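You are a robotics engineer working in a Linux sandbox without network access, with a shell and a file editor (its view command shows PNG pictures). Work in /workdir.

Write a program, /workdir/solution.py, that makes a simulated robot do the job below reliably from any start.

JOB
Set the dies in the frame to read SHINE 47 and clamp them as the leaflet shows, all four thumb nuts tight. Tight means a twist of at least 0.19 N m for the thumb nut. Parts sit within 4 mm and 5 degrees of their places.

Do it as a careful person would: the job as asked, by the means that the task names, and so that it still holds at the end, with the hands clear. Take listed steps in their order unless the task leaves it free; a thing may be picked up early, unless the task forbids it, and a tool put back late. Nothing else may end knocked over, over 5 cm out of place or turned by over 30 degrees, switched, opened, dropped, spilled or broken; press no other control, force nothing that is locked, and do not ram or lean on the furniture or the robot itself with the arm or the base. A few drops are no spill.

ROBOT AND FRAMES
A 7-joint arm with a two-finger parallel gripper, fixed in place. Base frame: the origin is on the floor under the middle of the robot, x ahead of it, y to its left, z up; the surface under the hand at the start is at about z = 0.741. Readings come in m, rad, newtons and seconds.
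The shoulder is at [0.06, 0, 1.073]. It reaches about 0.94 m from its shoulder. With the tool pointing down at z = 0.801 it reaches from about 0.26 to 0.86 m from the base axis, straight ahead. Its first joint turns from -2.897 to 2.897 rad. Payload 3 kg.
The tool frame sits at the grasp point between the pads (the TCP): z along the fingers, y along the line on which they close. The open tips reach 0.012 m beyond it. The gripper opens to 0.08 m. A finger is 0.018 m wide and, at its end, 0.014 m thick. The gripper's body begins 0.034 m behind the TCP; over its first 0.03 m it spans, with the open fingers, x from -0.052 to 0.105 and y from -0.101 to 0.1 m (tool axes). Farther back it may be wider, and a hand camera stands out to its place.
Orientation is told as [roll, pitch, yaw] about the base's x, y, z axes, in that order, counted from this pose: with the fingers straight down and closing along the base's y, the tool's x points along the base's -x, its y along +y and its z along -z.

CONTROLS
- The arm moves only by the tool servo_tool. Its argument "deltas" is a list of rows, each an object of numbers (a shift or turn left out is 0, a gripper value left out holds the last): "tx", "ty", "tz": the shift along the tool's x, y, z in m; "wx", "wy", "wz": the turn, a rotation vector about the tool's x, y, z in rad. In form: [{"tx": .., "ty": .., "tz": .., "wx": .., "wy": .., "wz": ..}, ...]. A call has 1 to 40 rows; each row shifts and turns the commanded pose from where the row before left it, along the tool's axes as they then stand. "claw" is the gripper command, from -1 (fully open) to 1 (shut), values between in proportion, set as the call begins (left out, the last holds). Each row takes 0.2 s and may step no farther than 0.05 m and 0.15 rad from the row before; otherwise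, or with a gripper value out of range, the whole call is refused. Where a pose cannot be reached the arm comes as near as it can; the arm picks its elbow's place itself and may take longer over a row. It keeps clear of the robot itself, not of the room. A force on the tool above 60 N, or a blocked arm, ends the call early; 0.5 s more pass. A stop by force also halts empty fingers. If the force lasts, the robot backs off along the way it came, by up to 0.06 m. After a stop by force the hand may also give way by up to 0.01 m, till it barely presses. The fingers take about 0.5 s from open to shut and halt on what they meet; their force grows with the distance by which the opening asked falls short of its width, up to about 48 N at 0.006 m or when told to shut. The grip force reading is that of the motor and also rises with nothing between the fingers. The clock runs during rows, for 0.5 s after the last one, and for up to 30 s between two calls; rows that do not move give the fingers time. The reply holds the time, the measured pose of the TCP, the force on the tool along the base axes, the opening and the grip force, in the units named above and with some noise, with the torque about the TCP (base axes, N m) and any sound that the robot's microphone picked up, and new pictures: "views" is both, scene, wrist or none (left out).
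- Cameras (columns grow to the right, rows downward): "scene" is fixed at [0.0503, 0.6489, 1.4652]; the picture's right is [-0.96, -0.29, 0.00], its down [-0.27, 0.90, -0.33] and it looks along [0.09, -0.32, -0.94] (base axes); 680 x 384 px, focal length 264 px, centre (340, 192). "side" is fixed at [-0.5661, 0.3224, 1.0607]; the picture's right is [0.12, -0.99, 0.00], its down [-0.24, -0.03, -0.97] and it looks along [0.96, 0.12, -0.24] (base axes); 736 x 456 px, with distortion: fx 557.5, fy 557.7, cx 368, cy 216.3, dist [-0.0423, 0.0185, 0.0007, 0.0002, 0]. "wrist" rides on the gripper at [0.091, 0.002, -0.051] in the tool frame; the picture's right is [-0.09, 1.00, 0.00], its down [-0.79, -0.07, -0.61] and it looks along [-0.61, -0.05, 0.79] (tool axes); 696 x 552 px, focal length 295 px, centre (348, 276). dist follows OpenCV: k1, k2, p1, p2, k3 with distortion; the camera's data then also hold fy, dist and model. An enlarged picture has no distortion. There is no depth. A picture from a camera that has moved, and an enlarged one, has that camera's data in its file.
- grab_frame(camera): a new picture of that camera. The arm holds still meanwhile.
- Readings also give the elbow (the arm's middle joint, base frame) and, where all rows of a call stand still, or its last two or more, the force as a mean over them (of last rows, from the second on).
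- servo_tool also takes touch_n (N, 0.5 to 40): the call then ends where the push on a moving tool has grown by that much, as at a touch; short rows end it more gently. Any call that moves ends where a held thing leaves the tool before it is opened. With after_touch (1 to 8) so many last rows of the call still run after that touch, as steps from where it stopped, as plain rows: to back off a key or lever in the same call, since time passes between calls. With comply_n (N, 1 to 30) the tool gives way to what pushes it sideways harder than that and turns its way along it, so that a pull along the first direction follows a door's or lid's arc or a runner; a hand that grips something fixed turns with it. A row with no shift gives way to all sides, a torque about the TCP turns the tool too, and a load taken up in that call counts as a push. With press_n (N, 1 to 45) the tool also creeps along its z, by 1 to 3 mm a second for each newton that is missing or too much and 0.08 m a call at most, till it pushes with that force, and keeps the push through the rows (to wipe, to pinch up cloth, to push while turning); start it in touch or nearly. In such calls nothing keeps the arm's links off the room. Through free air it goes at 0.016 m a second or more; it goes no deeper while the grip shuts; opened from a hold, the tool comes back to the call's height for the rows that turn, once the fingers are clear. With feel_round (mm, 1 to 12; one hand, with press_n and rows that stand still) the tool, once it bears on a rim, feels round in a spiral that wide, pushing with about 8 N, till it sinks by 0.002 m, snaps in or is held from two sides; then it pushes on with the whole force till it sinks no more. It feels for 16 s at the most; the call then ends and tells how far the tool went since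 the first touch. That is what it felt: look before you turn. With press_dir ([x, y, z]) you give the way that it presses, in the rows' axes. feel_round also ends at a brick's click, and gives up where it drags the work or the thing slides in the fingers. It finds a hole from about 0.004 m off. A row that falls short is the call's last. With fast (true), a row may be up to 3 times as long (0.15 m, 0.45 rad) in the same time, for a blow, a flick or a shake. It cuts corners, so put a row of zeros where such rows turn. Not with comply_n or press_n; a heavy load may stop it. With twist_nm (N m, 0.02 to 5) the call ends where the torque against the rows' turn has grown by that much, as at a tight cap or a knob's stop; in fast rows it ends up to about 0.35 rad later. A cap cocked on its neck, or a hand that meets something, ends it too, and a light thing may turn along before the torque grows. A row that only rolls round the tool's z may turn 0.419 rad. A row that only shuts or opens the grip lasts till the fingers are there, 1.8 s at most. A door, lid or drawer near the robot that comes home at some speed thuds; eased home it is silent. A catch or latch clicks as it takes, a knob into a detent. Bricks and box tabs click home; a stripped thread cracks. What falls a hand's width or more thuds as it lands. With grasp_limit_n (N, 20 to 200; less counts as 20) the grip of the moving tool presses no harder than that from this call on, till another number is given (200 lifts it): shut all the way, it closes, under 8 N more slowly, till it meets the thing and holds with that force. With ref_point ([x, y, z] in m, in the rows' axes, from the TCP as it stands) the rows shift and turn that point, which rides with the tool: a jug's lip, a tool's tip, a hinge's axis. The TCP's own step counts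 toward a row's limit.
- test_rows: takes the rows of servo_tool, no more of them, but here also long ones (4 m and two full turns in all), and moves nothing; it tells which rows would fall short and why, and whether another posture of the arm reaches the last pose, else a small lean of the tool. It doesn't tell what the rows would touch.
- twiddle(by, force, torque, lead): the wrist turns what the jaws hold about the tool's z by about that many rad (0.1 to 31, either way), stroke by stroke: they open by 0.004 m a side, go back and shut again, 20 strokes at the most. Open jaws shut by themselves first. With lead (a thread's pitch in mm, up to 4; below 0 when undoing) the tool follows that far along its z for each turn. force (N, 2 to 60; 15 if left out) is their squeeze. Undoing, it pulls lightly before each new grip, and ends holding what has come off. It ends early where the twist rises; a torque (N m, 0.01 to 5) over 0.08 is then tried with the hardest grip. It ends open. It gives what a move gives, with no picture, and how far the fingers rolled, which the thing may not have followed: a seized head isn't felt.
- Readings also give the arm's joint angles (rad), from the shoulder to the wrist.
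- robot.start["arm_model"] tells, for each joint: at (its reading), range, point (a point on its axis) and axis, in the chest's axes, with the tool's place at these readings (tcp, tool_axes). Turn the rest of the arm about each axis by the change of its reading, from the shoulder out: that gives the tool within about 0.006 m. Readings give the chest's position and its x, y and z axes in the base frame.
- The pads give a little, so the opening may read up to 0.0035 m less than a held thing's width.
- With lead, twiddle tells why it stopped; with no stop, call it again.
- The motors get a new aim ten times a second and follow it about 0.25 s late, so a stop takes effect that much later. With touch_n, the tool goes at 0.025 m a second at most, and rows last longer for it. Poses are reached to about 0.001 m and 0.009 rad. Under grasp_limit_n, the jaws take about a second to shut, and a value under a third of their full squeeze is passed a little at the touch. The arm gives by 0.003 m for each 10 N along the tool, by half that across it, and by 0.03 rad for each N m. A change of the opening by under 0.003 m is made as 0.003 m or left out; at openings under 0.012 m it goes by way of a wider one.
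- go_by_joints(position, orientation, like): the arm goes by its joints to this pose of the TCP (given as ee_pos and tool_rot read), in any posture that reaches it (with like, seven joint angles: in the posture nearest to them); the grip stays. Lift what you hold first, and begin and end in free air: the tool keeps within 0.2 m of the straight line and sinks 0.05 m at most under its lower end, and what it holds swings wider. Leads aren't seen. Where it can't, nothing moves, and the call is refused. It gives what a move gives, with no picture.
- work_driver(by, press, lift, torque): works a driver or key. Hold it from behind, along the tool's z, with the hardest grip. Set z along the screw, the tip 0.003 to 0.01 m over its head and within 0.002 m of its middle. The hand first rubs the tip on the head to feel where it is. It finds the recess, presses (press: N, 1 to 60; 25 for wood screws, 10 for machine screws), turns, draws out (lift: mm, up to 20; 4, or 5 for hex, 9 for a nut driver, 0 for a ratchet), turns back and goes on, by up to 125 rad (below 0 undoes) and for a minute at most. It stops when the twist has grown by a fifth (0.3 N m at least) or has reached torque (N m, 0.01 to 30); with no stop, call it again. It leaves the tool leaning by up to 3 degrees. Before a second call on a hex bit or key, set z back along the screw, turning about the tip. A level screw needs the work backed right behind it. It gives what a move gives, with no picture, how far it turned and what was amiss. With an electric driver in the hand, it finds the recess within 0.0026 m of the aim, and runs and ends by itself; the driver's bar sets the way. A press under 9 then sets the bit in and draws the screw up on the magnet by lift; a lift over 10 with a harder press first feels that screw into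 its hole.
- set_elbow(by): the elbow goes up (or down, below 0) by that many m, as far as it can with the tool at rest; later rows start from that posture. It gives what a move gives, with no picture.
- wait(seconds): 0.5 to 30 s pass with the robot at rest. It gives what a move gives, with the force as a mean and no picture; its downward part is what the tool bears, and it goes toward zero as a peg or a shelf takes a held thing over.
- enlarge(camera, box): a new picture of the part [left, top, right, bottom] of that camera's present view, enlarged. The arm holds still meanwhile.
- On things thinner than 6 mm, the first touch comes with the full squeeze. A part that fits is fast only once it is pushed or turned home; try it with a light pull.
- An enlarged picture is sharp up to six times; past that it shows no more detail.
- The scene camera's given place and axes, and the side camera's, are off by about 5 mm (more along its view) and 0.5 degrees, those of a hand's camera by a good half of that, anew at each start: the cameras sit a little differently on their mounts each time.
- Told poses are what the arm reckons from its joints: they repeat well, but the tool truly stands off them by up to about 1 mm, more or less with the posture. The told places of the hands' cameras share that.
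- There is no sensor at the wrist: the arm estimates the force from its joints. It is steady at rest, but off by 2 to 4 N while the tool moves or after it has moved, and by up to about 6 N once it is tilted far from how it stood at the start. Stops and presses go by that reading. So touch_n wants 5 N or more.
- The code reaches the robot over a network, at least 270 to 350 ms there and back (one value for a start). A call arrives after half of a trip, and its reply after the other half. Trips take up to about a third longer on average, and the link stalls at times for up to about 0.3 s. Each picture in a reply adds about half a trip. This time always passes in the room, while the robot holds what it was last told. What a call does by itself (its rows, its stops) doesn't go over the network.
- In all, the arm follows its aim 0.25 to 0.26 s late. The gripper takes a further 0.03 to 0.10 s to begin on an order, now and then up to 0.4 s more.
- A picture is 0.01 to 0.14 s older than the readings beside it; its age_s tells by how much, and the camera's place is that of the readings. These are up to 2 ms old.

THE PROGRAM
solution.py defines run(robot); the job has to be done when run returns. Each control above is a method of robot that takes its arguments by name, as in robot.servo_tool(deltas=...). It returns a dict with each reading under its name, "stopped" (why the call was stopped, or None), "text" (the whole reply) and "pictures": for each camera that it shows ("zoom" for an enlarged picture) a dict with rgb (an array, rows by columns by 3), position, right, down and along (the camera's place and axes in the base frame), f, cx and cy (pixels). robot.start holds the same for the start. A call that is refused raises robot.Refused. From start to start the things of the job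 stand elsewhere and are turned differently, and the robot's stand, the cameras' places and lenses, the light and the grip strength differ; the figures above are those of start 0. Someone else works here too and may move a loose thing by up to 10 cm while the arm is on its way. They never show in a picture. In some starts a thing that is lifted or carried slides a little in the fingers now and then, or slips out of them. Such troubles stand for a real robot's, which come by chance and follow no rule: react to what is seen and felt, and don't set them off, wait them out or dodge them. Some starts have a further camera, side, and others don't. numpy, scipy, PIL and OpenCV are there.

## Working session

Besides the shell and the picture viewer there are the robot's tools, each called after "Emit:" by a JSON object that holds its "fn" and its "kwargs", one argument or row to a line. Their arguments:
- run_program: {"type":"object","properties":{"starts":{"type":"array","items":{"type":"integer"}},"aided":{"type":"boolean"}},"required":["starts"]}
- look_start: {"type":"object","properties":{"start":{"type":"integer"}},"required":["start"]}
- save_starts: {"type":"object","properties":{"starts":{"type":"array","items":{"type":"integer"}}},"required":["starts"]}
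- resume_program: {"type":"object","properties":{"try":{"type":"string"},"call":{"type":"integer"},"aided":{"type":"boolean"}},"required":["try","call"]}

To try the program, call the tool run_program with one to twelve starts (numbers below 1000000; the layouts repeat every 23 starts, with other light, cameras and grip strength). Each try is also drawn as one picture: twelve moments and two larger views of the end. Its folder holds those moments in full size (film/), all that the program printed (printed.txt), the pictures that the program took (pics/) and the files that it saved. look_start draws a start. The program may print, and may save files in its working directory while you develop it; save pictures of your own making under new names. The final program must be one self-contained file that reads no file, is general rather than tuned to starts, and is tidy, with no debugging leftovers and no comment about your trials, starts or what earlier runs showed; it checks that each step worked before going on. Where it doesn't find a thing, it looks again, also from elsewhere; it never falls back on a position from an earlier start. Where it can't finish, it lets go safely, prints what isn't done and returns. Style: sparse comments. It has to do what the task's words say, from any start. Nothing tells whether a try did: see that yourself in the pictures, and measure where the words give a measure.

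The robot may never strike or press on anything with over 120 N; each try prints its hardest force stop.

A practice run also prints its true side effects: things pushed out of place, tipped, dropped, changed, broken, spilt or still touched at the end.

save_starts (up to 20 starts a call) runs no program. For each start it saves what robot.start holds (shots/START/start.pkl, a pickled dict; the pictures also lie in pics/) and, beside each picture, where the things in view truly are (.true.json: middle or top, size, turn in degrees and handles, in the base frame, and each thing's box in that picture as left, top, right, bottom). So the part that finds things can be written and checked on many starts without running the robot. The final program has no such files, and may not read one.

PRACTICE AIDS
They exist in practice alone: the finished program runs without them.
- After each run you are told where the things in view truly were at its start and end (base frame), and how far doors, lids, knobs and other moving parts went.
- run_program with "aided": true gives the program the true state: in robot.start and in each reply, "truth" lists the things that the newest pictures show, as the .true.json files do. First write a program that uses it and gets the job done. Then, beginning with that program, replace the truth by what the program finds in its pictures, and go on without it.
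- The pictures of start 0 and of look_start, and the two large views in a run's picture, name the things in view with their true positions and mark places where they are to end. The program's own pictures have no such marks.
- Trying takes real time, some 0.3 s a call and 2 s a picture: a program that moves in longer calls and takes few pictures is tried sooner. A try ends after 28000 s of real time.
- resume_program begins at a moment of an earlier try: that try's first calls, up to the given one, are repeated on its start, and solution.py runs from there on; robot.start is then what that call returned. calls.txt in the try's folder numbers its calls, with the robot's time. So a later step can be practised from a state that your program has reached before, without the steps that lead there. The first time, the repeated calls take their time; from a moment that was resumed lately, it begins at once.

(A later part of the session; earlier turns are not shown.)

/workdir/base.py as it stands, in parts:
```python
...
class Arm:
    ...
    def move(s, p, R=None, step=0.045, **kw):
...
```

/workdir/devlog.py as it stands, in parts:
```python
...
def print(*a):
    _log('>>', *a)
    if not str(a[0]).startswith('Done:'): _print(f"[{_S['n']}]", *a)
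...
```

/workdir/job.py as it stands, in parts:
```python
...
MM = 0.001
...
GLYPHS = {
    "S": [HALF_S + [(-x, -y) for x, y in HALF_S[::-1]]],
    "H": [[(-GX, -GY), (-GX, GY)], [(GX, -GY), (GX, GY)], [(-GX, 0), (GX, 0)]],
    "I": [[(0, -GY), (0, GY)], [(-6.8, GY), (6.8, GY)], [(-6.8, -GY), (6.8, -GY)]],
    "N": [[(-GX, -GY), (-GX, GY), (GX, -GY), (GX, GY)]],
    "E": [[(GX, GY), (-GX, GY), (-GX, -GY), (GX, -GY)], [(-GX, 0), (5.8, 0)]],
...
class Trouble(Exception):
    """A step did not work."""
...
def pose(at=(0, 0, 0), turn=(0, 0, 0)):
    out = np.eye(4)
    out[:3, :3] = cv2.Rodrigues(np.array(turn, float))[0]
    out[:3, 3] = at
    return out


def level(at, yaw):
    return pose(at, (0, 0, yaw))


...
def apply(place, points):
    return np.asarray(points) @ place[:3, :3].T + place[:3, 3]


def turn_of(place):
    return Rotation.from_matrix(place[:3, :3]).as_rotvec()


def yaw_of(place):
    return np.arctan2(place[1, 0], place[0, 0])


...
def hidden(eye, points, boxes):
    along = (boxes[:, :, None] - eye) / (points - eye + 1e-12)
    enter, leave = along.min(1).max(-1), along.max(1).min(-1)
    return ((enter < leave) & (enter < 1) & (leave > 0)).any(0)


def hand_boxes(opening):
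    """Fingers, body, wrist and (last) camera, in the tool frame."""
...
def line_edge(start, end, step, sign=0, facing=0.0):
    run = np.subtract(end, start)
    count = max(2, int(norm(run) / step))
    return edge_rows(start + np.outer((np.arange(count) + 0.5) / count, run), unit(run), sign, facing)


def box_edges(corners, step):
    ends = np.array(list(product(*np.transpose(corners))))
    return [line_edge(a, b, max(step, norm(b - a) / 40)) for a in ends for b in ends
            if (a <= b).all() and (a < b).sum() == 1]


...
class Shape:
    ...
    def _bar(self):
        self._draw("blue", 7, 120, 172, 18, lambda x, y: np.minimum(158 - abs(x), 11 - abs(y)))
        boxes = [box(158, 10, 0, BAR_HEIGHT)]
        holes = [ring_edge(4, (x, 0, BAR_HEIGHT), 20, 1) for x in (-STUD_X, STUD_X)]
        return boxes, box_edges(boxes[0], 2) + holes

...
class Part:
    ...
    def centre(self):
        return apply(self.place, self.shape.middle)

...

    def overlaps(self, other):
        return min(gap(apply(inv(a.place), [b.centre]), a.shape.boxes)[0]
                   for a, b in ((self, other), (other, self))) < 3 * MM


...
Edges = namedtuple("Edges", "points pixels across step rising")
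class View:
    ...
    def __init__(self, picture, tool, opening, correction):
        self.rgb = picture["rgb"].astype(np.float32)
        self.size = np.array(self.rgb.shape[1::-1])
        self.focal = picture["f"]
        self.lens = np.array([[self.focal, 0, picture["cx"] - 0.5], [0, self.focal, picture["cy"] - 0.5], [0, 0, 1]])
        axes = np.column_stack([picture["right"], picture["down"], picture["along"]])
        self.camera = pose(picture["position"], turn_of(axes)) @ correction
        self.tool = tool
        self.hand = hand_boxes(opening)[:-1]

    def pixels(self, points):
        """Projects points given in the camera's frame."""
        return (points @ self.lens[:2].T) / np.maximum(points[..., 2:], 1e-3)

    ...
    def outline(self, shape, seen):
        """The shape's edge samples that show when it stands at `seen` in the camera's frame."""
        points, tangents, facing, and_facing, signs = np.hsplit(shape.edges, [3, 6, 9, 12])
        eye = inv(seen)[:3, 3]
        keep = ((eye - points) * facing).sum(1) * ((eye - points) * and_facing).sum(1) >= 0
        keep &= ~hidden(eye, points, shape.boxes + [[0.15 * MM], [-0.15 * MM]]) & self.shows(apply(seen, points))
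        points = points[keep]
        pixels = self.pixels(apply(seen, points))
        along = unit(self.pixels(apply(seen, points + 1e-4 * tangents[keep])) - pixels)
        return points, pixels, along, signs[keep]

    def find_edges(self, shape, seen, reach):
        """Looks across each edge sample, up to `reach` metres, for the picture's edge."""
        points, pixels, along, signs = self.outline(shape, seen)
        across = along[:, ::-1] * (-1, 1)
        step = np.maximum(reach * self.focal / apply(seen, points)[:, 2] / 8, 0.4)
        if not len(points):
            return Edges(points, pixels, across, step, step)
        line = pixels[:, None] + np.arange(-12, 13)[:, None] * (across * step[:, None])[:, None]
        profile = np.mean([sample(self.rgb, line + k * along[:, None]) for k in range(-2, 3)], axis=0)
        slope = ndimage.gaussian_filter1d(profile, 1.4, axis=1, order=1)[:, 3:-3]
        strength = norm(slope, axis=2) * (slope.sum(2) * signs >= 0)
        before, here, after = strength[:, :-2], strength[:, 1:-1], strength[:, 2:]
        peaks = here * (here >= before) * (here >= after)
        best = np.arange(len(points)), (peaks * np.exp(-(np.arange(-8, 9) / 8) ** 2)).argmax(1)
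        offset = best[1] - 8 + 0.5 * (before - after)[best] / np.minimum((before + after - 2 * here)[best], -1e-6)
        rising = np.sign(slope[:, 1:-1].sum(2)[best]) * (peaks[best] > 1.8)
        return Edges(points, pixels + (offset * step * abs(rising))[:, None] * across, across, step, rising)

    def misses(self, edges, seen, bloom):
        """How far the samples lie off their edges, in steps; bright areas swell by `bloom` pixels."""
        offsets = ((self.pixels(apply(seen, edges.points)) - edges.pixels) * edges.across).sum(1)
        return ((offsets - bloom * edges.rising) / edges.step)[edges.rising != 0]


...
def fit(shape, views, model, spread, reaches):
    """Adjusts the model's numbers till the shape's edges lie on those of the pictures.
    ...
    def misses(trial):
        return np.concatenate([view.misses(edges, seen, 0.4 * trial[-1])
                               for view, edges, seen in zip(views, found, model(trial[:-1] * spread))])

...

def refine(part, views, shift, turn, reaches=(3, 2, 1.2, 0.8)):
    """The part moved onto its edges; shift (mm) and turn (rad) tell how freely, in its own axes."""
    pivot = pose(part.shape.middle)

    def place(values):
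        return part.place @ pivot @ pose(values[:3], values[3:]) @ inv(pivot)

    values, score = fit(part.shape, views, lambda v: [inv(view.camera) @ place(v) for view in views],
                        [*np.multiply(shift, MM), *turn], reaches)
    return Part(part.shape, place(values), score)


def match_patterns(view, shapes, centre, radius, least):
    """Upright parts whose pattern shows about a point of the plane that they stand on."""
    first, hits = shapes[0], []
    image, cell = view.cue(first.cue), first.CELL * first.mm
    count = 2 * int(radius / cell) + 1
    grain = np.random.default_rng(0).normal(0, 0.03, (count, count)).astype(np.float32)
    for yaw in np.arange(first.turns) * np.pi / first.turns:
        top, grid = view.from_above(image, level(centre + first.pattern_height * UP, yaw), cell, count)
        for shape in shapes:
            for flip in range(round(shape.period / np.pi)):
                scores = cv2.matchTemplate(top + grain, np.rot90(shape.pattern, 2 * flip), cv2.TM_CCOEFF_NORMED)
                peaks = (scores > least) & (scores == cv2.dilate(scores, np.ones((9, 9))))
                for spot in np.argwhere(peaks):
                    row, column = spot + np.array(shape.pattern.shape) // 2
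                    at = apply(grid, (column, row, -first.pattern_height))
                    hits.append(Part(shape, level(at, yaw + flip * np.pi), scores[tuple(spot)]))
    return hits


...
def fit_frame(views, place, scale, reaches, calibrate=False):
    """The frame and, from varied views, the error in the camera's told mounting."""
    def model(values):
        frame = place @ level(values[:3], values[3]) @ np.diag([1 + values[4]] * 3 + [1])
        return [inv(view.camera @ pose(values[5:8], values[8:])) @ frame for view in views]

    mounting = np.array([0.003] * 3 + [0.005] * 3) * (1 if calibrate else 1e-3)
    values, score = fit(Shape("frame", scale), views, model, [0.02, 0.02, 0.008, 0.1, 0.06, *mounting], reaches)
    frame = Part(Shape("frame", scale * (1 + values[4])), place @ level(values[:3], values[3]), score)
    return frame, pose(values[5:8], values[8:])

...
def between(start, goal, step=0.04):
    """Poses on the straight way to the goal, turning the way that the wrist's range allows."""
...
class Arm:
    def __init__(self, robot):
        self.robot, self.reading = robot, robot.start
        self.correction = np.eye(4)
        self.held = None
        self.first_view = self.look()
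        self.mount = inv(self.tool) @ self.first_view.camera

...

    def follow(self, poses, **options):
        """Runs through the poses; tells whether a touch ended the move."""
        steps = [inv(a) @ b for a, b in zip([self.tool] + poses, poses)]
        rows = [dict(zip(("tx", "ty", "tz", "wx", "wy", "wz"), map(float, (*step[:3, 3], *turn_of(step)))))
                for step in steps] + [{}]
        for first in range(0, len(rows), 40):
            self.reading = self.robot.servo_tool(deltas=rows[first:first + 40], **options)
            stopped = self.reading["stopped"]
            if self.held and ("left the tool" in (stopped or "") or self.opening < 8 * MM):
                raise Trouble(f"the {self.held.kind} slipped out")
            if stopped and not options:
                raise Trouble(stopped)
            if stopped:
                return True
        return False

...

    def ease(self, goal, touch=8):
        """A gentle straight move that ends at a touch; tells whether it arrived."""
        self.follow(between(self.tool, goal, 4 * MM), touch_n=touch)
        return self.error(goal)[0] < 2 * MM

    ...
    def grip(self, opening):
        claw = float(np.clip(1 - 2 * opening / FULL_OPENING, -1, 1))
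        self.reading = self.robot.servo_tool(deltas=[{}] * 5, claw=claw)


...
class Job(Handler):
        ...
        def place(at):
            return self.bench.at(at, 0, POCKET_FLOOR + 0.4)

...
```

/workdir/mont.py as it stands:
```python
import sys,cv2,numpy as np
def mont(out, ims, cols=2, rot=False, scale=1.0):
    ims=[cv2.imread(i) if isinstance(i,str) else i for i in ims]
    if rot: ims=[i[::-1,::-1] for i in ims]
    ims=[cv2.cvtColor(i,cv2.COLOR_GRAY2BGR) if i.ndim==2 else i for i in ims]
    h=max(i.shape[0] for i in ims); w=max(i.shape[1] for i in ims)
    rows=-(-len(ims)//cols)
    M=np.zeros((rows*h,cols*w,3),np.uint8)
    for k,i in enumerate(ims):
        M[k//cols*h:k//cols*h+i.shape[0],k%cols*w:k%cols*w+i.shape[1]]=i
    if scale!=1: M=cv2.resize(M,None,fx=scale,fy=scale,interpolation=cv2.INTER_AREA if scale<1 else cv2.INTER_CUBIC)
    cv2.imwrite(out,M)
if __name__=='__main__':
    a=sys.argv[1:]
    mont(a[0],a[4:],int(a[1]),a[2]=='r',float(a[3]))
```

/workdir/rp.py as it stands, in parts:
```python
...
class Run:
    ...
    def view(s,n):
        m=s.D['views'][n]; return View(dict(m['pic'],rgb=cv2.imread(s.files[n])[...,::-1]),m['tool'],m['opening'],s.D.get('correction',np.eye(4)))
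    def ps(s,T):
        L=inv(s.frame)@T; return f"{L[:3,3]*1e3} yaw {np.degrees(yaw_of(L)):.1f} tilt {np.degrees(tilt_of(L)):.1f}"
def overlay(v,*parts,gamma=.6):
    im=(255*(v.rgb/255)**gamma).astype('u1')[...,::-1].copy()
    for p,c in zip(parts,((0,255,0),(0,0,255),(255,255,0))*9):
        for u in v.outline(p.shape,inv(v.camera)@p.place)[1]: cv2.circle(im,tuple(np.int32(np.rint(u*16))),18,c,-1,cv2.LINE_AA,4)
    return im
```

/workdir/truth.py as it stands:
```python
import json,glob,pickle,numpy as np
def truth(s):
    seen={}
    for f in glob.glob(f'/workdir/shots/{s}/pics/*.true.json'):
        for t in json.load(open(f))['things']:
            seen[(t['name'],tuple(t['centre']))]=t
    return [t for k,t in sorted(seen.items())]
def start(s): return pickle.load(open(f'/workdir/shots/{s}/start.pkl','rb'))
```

```bash
cd /workdir
python3 - <<'E'
def sub(f,*pairs):
    s=open(f).read()
    for a,b in pairs:
        assert s.count(a)==1,(f,a,s.count(a)); s=s.replace(a,b)
    open(f,'w').write(s)
import inspect; open('/workdir/ed.py','w').write('''def sub(f,*pairs):
    import glob
    f=glob.glob('/workdir/src/'+f+'_*.py')[0] if len(f)==1 else f
    s=open(f).read()
    for p in pairs:
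        assert s.count(p[0])==1,(f,p[0],s.count(p[0]))
        if len(p)==2: s=s.replace(*p)
        else:
            i=s.index(p[0]); j=s.index(p[1],i+1) if p[1] else len(s); s=s[:i]+p[2]+s[j:]
    open(f,'w').write(s)
''')
E
python3 - <<'E'
from ed import sub
sub('b',("        self.hand = hand_boxes(opening)[:-1]\n","        self.hand = hand_boxes(opening)[:-1]\n        self.screens = []\n"),
("        points = points[keep]\n","""        for part in self.screens:
            local = inv(part.place) @ self.camera @ seen
            keep &= ~hidden(apply(local, eye), apply(local, points), part.shape.boxes + [[0.4 * MM], [-0.4 * MM]])
        points = points[keep]
"""),
("""        rising = np.sign(slope[:, 1:-1].sum(2)[best]) * (peaks[best] > 1.8)
""","    def misses","""        found = pixels + (np.clip(offset, -9, 9) * step)[:, None] * across
        lengthwise, crosswise = (abs(found @ axis.T - (pixels * axis).sum(1)) for axis in (along, across))
        rivals = ((abs(along @ along.T) > 0.95) & (lengthwise < 2.1 * MM * scale)
                  & (crosswise < np.diag(crosswise)[:, None] - 0.5))
        valid = (peaks[best] > 1.8) & ((signs[:, 0] != 0) | ~rivals.any(1))
        return Edges(points, found, across, step, np.sign(slope[:, 1:-1].sum(2)[best]) * valid)

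"""),
("        step = np.maximum(reach * self.focal / apply(seen, points)[:, 2] / 8, 0.4)\n","        scale = self.focal / apply(seen, points)[:, 2]\n        step = np.maximum(reach * scale / 8, 0.4)\n"),
("reaches=(3, 2, 1.2, 0.8)):","reaches=(1.8, 1.2, 0.8, 0.7)):"),
("def match_patterns(",'''def best_fit(guesses, view, shift, turn):
    return max((refine(guess, [view], shift, turn) for guess in guesses), key=lambda part: part.score)


def match_patterns('''),
('''    pivot = pose(part.shape.middle)
''','def best_fit','''    def model(values):
        return [inv(view.camera) @ part.moved(values[:3], values[3:]).place for view in views]

    values, score = fit(part.shape, views, model, [*np.multiply(shift, MM), *turn], reaches)
    return part.moved(values[:3], values[3:], score)


'''))
sub('a',("line_edge(a, b, max(step, norm(b - a) / 40)) for a in ends for b in ends\n            if","line_edge(a, b, step) for a in ends for b in ends if"),
("return boxes, box_edges(boxes[0], 2) + holes","return boxes, box_edges(boxes[0], 4) + holes"),
("    def overlaps(",'''    def moved(self, shift, turn, score=1.0):
        """The part shifted, and turned about its middle, in its own axes."""
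        middle = self.shape.middle
        return Part(self.shape, self.place @ pose(middle + shift, turn) @ pose(-middle), score)

    def overlaps('''))
sub('c',("        self.held = None\n","        self.held = None\n        self.trail = [(np.eye(4), self.tool)]\n"),
("    def follow(","    def ease(",'''    def aim(self):
        """The commanded pose. The motors round it, so the sum of the rows is laid onto several readings."""
        star = 0.12 * np.vstack([np.eye(3), -np.eye(3)])
        summed, read = (np.vstack([apply(place, star) for place in places]) for places in zip(*self.trail))
        turn = Rotation.align_vectors(read - read.mean(0), summed - summed.mean(0))[0].as_rotvec()
        return pose(read.mean(0), turn) @ pose(-summed.mean(0)) @ self.trail[-1][0]

    def follow(self, poses, **options):
        """Runs through the poses; tells whether a touch ended the move."""
        start = self.aim()
        steps = [inv(a) @ b for a, b in zip([start] + poses, poses)]
        rows = [dict(zip(("tx", "ty", "tz", "wx", "wy", "wz"), map(float, (*step[:3, 3], *turn_of(step)))))
                for step in steps] + [{}]
        for first in range(0, len(rows), 40):
            self.reading = self.robot.servo_tool(deltas=rows[first:first + 40], **options)
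            if stopped := self.reading["stopped"] or "":
                break
        move, (shift, turn) = inv(start) @ poses[-1], self.error(poses[-1])
        on_course = not stopped and shift < 1.3 * MM + 0.007 * norm(move[:3, 3]) and turn < 0.015
        self.trail = self.trail[-7:] * int(on_course) + [(self.trail[-1][0] @ move, self.tool)]
        if self.held and ("left the tool" in stopped or self.opening < 8 * MM):
            raise Trouble(f"the {self.held.kind} slipped out")
        if stopped and "touch_n" not in options:
            raise Trouble(stopped)
        return bool(stopped)

    def error(self, goal):
        off = inv(goal) @ self.tool
        return norm(off[:3, 3]), norm(turn_of(off))

    def settle(self, goal):
        for _ in range(2):
            shift, turn = self.error(goal)
            if shift > 0.8 * MM or turn > 0.007:
                self.follow(between(self.tool, goal, 0.01))
        shift, turn = self.error(goal)
        if shift > 2 * MM or turn > 0.02:
            raise Trouble("the hand fell short of its pose")

'''),
("        self.reading = self.robot.servo_tool(deltas=[{}] * 5, claw=claw)\n",'''        self.reading = self.robot.servo_tool(deltas=[{}] * 4, claw=claw)

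    def twiddle(self, angle, torque):
        """Screws down the nut between the fingers; tells whether the twist rose to the torque."""
        self.reading = self.robot.twiddle(by=angle, force=15, torque=torque, lead=1.2)
        self.trail = [(np.eye(4), self.tool)]
        return "twist" in (self.reading["stopped"] or "")
'''))
E
cat src/[a-z]_*.py > job.py
cat > t7.py <<'E'
from rp import *
r=Run('012*')
fr=Part(r.shapes['frame'],r.frame)
for t,k,n,a,b,q in r.fits:
    if n>350: break
    v=r.view(n); p=Part(r.shapes[k],a)
    if t=='measure':
        if n not in(50,72,138,160,220,248,266,272,295,299,302,319,322,335,338): continue
        p.place=level(p.centre-p.shape.middle,yaw_of(a))
        sc=[s for s in r.D['scans'] if s[0]<=n][-1]
        v.screens=[fr]+[Part(r.shapes[kk],T) for kk,T,f in sc[3] if f and kk!=k]
        f=refine(p,[v],(2,2,1),(1e-3,1e-3,.03))
        g=best_fit([p.moved(0,(x,y,0)) for x in(0,-.15,.15) for y in (0,-.2,.2)],v,(3,3,4),(.1,.1,.05))
        print(n,k,r.ps(f.place),f'{f.score:.2f} | free',r.ps(g.place),f'{g.score:.2f}')
    else:
        o=[]
        for sh,tu in (((.5,.3,.5),(.003,.005,.003)),((3,.3,3),(.003,.1,.003))):
            f=refine(p,[v],sh,tu); d=inv(a)@f.place
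            o.append(f"{apply(d,p.shape.middle)*1e3-p.shape.middle*1e3} {np.degrees(turn_of(d))} {f.score:.2f}")
        print(n,'hold',k,' | '.join(o))
E
python3 t7.py
```

```text
50 S [-56.4 101.5  -0.1] yaw 125.1 tilt 0.0 0.86 | free [-56.3 101.6  -0.3] yaw 125.0 tilt 0.3 0.87
60 hold S [ 0.7  0.5 -0.1] [-0.  -0.1 -0.1] 0.72 | [ 0.6  0.5 -0.1] [ 0.  -0.2 -0.1] 0.69
72 H [-329.9   26.7   -0.1] yaw 87.1 tilt 0.0 0.81 | free [-330.    28.2   -1.5] yaw 87.2 tilt 4.0 0.80
82 hold H [ 0.7  0.  -1.8] [-0.  -0.5 -0. ] 0.68 | [ 1.  0. -2.] [-0.  -0.7 -0.1] 0.66
104 hold I [ 0.2 -0.1  0.5] [ 0.2  0.1 -0. ] 0.76 | [ 0.2 -0.1  0.5] [ 0.2  0.1 -0. ] 0.76
126 hold N [-0.7 -0.2  0.2] [-0.1  0.2 -0.2] 0.62 | [-0.8 -0.2  0.1] [-0.1  0.5 -0.2] 0.59
138 E [233.   43.   -0.2] yaw -102.4 tilt 0.1 0.89 | free [233.   43.   -0.1] yaw -102.4 tilt 0.4 0.89
148 hold E [-0.5 -0.1 -0.2] [-0.   0.1 -0.1] 0.68 | [-0.6 -0.1 -0.2] [-0.   0.1 -0.1] 0.68
160 4 [ 303.7 -105.2    0.3] yaw 162.7 tilt 0.0 0.70 | free [ 303.6 -105.2    0.4] yaw 162.7 tilt 0.2 0.71
170 hold 4 [ 0.3  0.1 -0.1] [-0.3 -0.1  0.2] 0.75 | [ 0.3  0.1 -0.1] [-0.3 -0.1  0.2] 0.74
208 hold 7 [ 0.4  0.2 -0.4] [-0.2  0.4  0. ] 0.81 | [ 0.4  0.2 -0.4] [-0.2  0.5  0. ] 0.81
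220 4 [78.3  0.3  8.3] yaw -0.2 tilt 0.1 0.68 | free [78.5  0.4  8.3] yaw -0.2 tilt 0.5 0.70
230 hold 4 [-1.  -0.2 -0.5] [ 0.1  0.2 -0. ] 0.65 | [-1.2 -0.2 -0.5] [ 0.1  0.4 -0.1] 0.69
248 spacer [-358.  -172.9   -0.3] yaw 87.1 tilt 0.0 0.79 | free [-358.1 -174.3   -1.3] yaw 87.0 tilt 4.3 0.68
258 hold spacer [-0.4 -0.2  0.1] [ 0.1 -0.2 -0.1] 0.72 | [-0.9 -0.2  1.1] [ 0.1 -4.1 -0. ] 0.76
266 spacer [52.6  0.2  8.7] yaw 180.0 tilt 0.0 0.88 | free [52.4  0.2  8.7] yaw 179.8 tilt 0.3 0.91
272 spacer [52.5  0.   9.5] yaw 179.9 tilt 0.0 0.88 | free [52.4 -0.1  9.9] yaw 179.8 tilt 0.7 0.86
281 hold spacer [ 0.9 -0.2 -0.1] [-0.3 -0.6  0.2] 0.65 | [ 1.6 -0.3 -0.4] [-0.3 -1.7  0.2] 0.75
295 spacer [52.3 -1.  11.8] yaw 179.9 tilt 0.0 0.79 | free [51.5 -0.9 11.4] yaw 179.8 tilt 3.3 0.75
299 bar [  56.6 -173.3   -0. ] yaw 179.8 tilt 0.0 0.81 | free [  54.5 -172.9   -1. ] yaw 179.6 tilt 2.9 0.98
302 bar [  53.6 -173.3   -0.9] yaw 179.7 tilt 0.0 1.00 | free [  50.5 -173.6   -1.1] yaw 179.7 tilt 1.8 1.00
309 hold bar [-0.  -0.1  1. ] [-0.  -0.7 -0. ] 0.93 | [-0.  -0.1  1.4] [ 0. -1.  0.] 0.97
319 bar [-0.8 44.1 16.8] yaw -179.8 tilt 0.0 0.82 | free [-1.7 44.8 16.5] yaw -180.0 tilt 4.1 0.83
322 bar [-1.8 44.2 16.8] yaw -179.8 tilt 0.1 0.71 | free [-1.6 43.7 16.9] yaw -179.7 tilt 2.7 0.72
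335 bar [  36.  -101.3    0.1] yaw 9.4 tilt 0.0 0.81 | free [  34.1 -101.3   -0.9] yaw 9.3 tilt 2.6 0.98
338 bar [  37.6 -101.4   -0.8] yaw 9.4 tilt 0.0 0.98 | free [  35.9 -100.9   -0.5] yaw 9.4 tilt 4.9 0.99
345 hold bar [0.3 0.1 0.4] [0.  0.2 0.2] 0.92 | [5.8 0.1 0.2] [-0.   0.4  0.1] 0.98
```

```bash
cd /workdir && python3 - <<'E'
from rp import *
from truth import truth
print([t['size'] for t in truth(0) if t['name'] in('clamp bar','die spacer','letter e die','thumb nut')])
r=Run('012*'); ims=[]
for t,k,n,a,b,q in r.fits:
    if n in (299,335,295,126):
        v=r.view(n); p=Part(r.shapes[k],a)
        if t=='measure': p.place=level(p.centre-p.shape.middle,yaw_of(a))
        f=refine(p,[v],(2,2,1),(1e-3,1e-3,.03))
        if k=='bar':
            for e in (-1,1):
                u=v.pixels(apply(inv(v.camera)@f.place,[e*.150,0,.01])); K=10
                M=np.array([[K,0,250-K*u[0]],[0,K,250-K*u[1]]])
                im=cv2.warpAffine(overlay(v),M,(500,500),flags=cv2.INTER_CUBIC)
                for w in v.outline(f.shape,inv(v.camera)@f.place)[1]: cv2.circle(im,tuple(np.int32(M@[*w,1])),2,(0,255,0),-1)
                ims.append(im)
        else:
            u=v.pixels(apply(inv(v.camera),f.centre)); K=1.5
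            M=np.array([[K,0,(250 if n==295 else 50)-K*u[0]],[0,K,250-K*u[1]]]); ims.append(cv2.warpAffine(overlay(v,f),M,(500,500)))
mont('v/a.png',ims,3,True,1)
E
```

```text
[[0.326, 0.021, 0.01], [0.326, 0.021, 0.01], [0.021, 0.082, 0.022], [0.035, 0.082, 0.022], [0.027, 0.027, 0.018], [0.027, 0.027, 0.018], [0.027, 0.027, 0.018], [0.027, 0.027, 0.018]]
```

View /workdir/v/a.png

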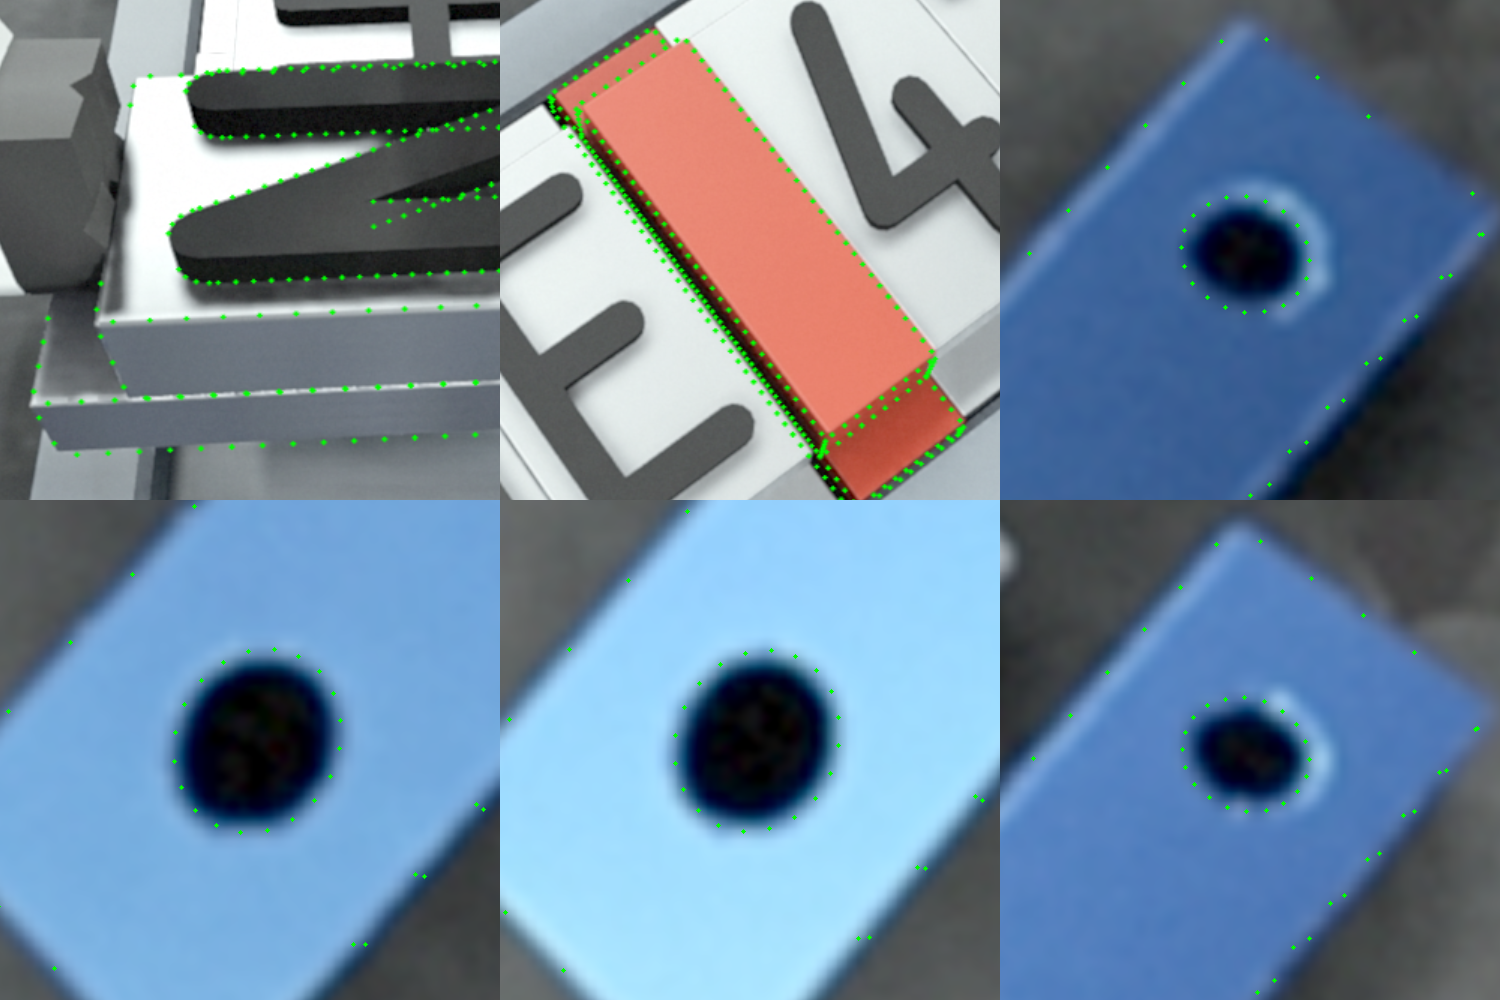

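```bash
cd /workdir && cat > t8.py <<'E'
from rp import *
import sys
def analyse(kinds,runs,flat=True):
  acc={}
  for r in runs:
    fr=Part(r.shapes['frame'],r.frame); mm=r.D['scale']*MM
    for t,k,n,a,b,q in r.fits:
        if k not in kinds or (n>350 and '012' in r.dir): continue
        v=r.view(n); p=Part(r.shapes[k],a if t=='hold' else b)
        if norm(v.camera[:3,3]-p.centre)>.2: continue
        if t=='measure':
            z=p.place[2,3]-r.frame[2,3]; z=min((0,8*mm,16.5*mm),key=lambda h:abs(h-z))
            p.place=level((*p.centre[:2],z+r.frame[2,3]),yaw_of(b))
            sc=[s for s in r.D['scans'] if s[0]<=n][-1]
            v.screens=[fr]+[Part(r.shapes[kk],T) for kk,T,f in sc[3] if f and kk!=k]
        f=refine(p,[v],(1,1,1 if k!='bar' else .05),(1e-4,1e-4,.03) if t=='measure' else (3e-3,1e-4,3e-3))
        seen=inv(v.camera)@f.place; e=v.find_edges(f.shape,seen,.0008); ok=e.rising!=0
        m=-v.misses(e,seen,0)*e.step[ok]*apply(seen,e.points[ok])[:,2]/v.focal/mm
        out=np.sign(((e.pixels-v.pixels(apply(seen,f.shape.middle)))*e.across).sum(1))[ok]
        for P,d in zip(e.points[ok]/mm,m*out):
            far=(P*mm-f.shape.middle)[:2]@inv(seen)[:2,3]<0
            X,Y=abs(P[0]),abs(P[1]); rx=[x for x in(17,16.9,10,9.9,158) if abs(X-x)<.011]; ry=[y for y in(40,31,10) if abs(Y-y)<.011]
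            key=('x',rx[0],round(P[2],1),'far' if far else 'near') if rx and not ry else ('y',ry[0],round(P[2],1)) if ry and not rx else ('vert',ry[0]) if rx else ('glyph',)
            acc.setdefault(key,[]).append(d)
        if t=='measure': print(k,round((f.place[2,3]-r.frame[2,3]-z)*1e3,1),end='; ')
  print(); print('  '.join(f"{tuple(map(str,k))}:{np.median(d):.2f}({len(d)})".replace("'",'') for k,d in sorted(acc.items(),key=str)))
R=[Run('012*')]
analyse(list(GLYPHS),R); analyse(['spacer'],R); analyse(['bar'],R)
E
python3 t8.py
```

```text
S 0.3; S 0.1; H 0.2; H 0.2; I 0.1; I 0.5; N 0.2; N 0.1; E 0.6; E 0.4; 4 0.3; 4 0.4; 7 0.5; 7 0.6; 7 0.5; 4 0.5; 4 0.4; 
(glyph,):0.00(3131)  (vert, 31):-0.10(140)  (vert, 40):0.06(92)  (x, 16.9, 18.0, far):-0.08(399)  (x, 16.9, 18.0, near):0.14(500)  (x, 16.9, 8.0, near):-0.13(308)  (x, 17, 0.0, near):-0.46(515)  (x, 17, 8.0, far):-0.02(62)  (x, 17, 8.0, near):0.11(493)  (x, 9.9, 21.0, far):0.00(3)  (x, 9.9, 21.0, near):-0.00(1)  (y, 31, 18.0):-0.02(466)  (y, 31, 8.0):-0.22(11)  (y, 40, 0.0):0.02(11)  (y, 40, 8.0):0.05(418)
spacer 0.1; spacer 0.5; spacer 0.4; spacer 0.2; 
(vert, 10):0.03(28)  (vert, 31):0.02(58)  (vert, 40):0.05(29)  (x, 10, 0.0, near):-0.49(114)  (x, 10, 8.0, far):-0.06(19)  (x, 10, 8.0, near):0.02(131)  (x, 9.9, 20.8, far):-0.01(174)  (x, 9.9, 20.8, near):0.03(174)  (x, 9.9, 8.0, near):0.06(60)  (y, 31, 20.8):-0.06(72)  (y, 40, 8.0):0.04(86)
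bar -0.0; bar -0.0; 
(glyph,):-0.06(60)  (vert, 10):-0.18(1)  (x, 158, 10.0, far):0.15(10)  (y, 10, 10.0):0.05(478)
```

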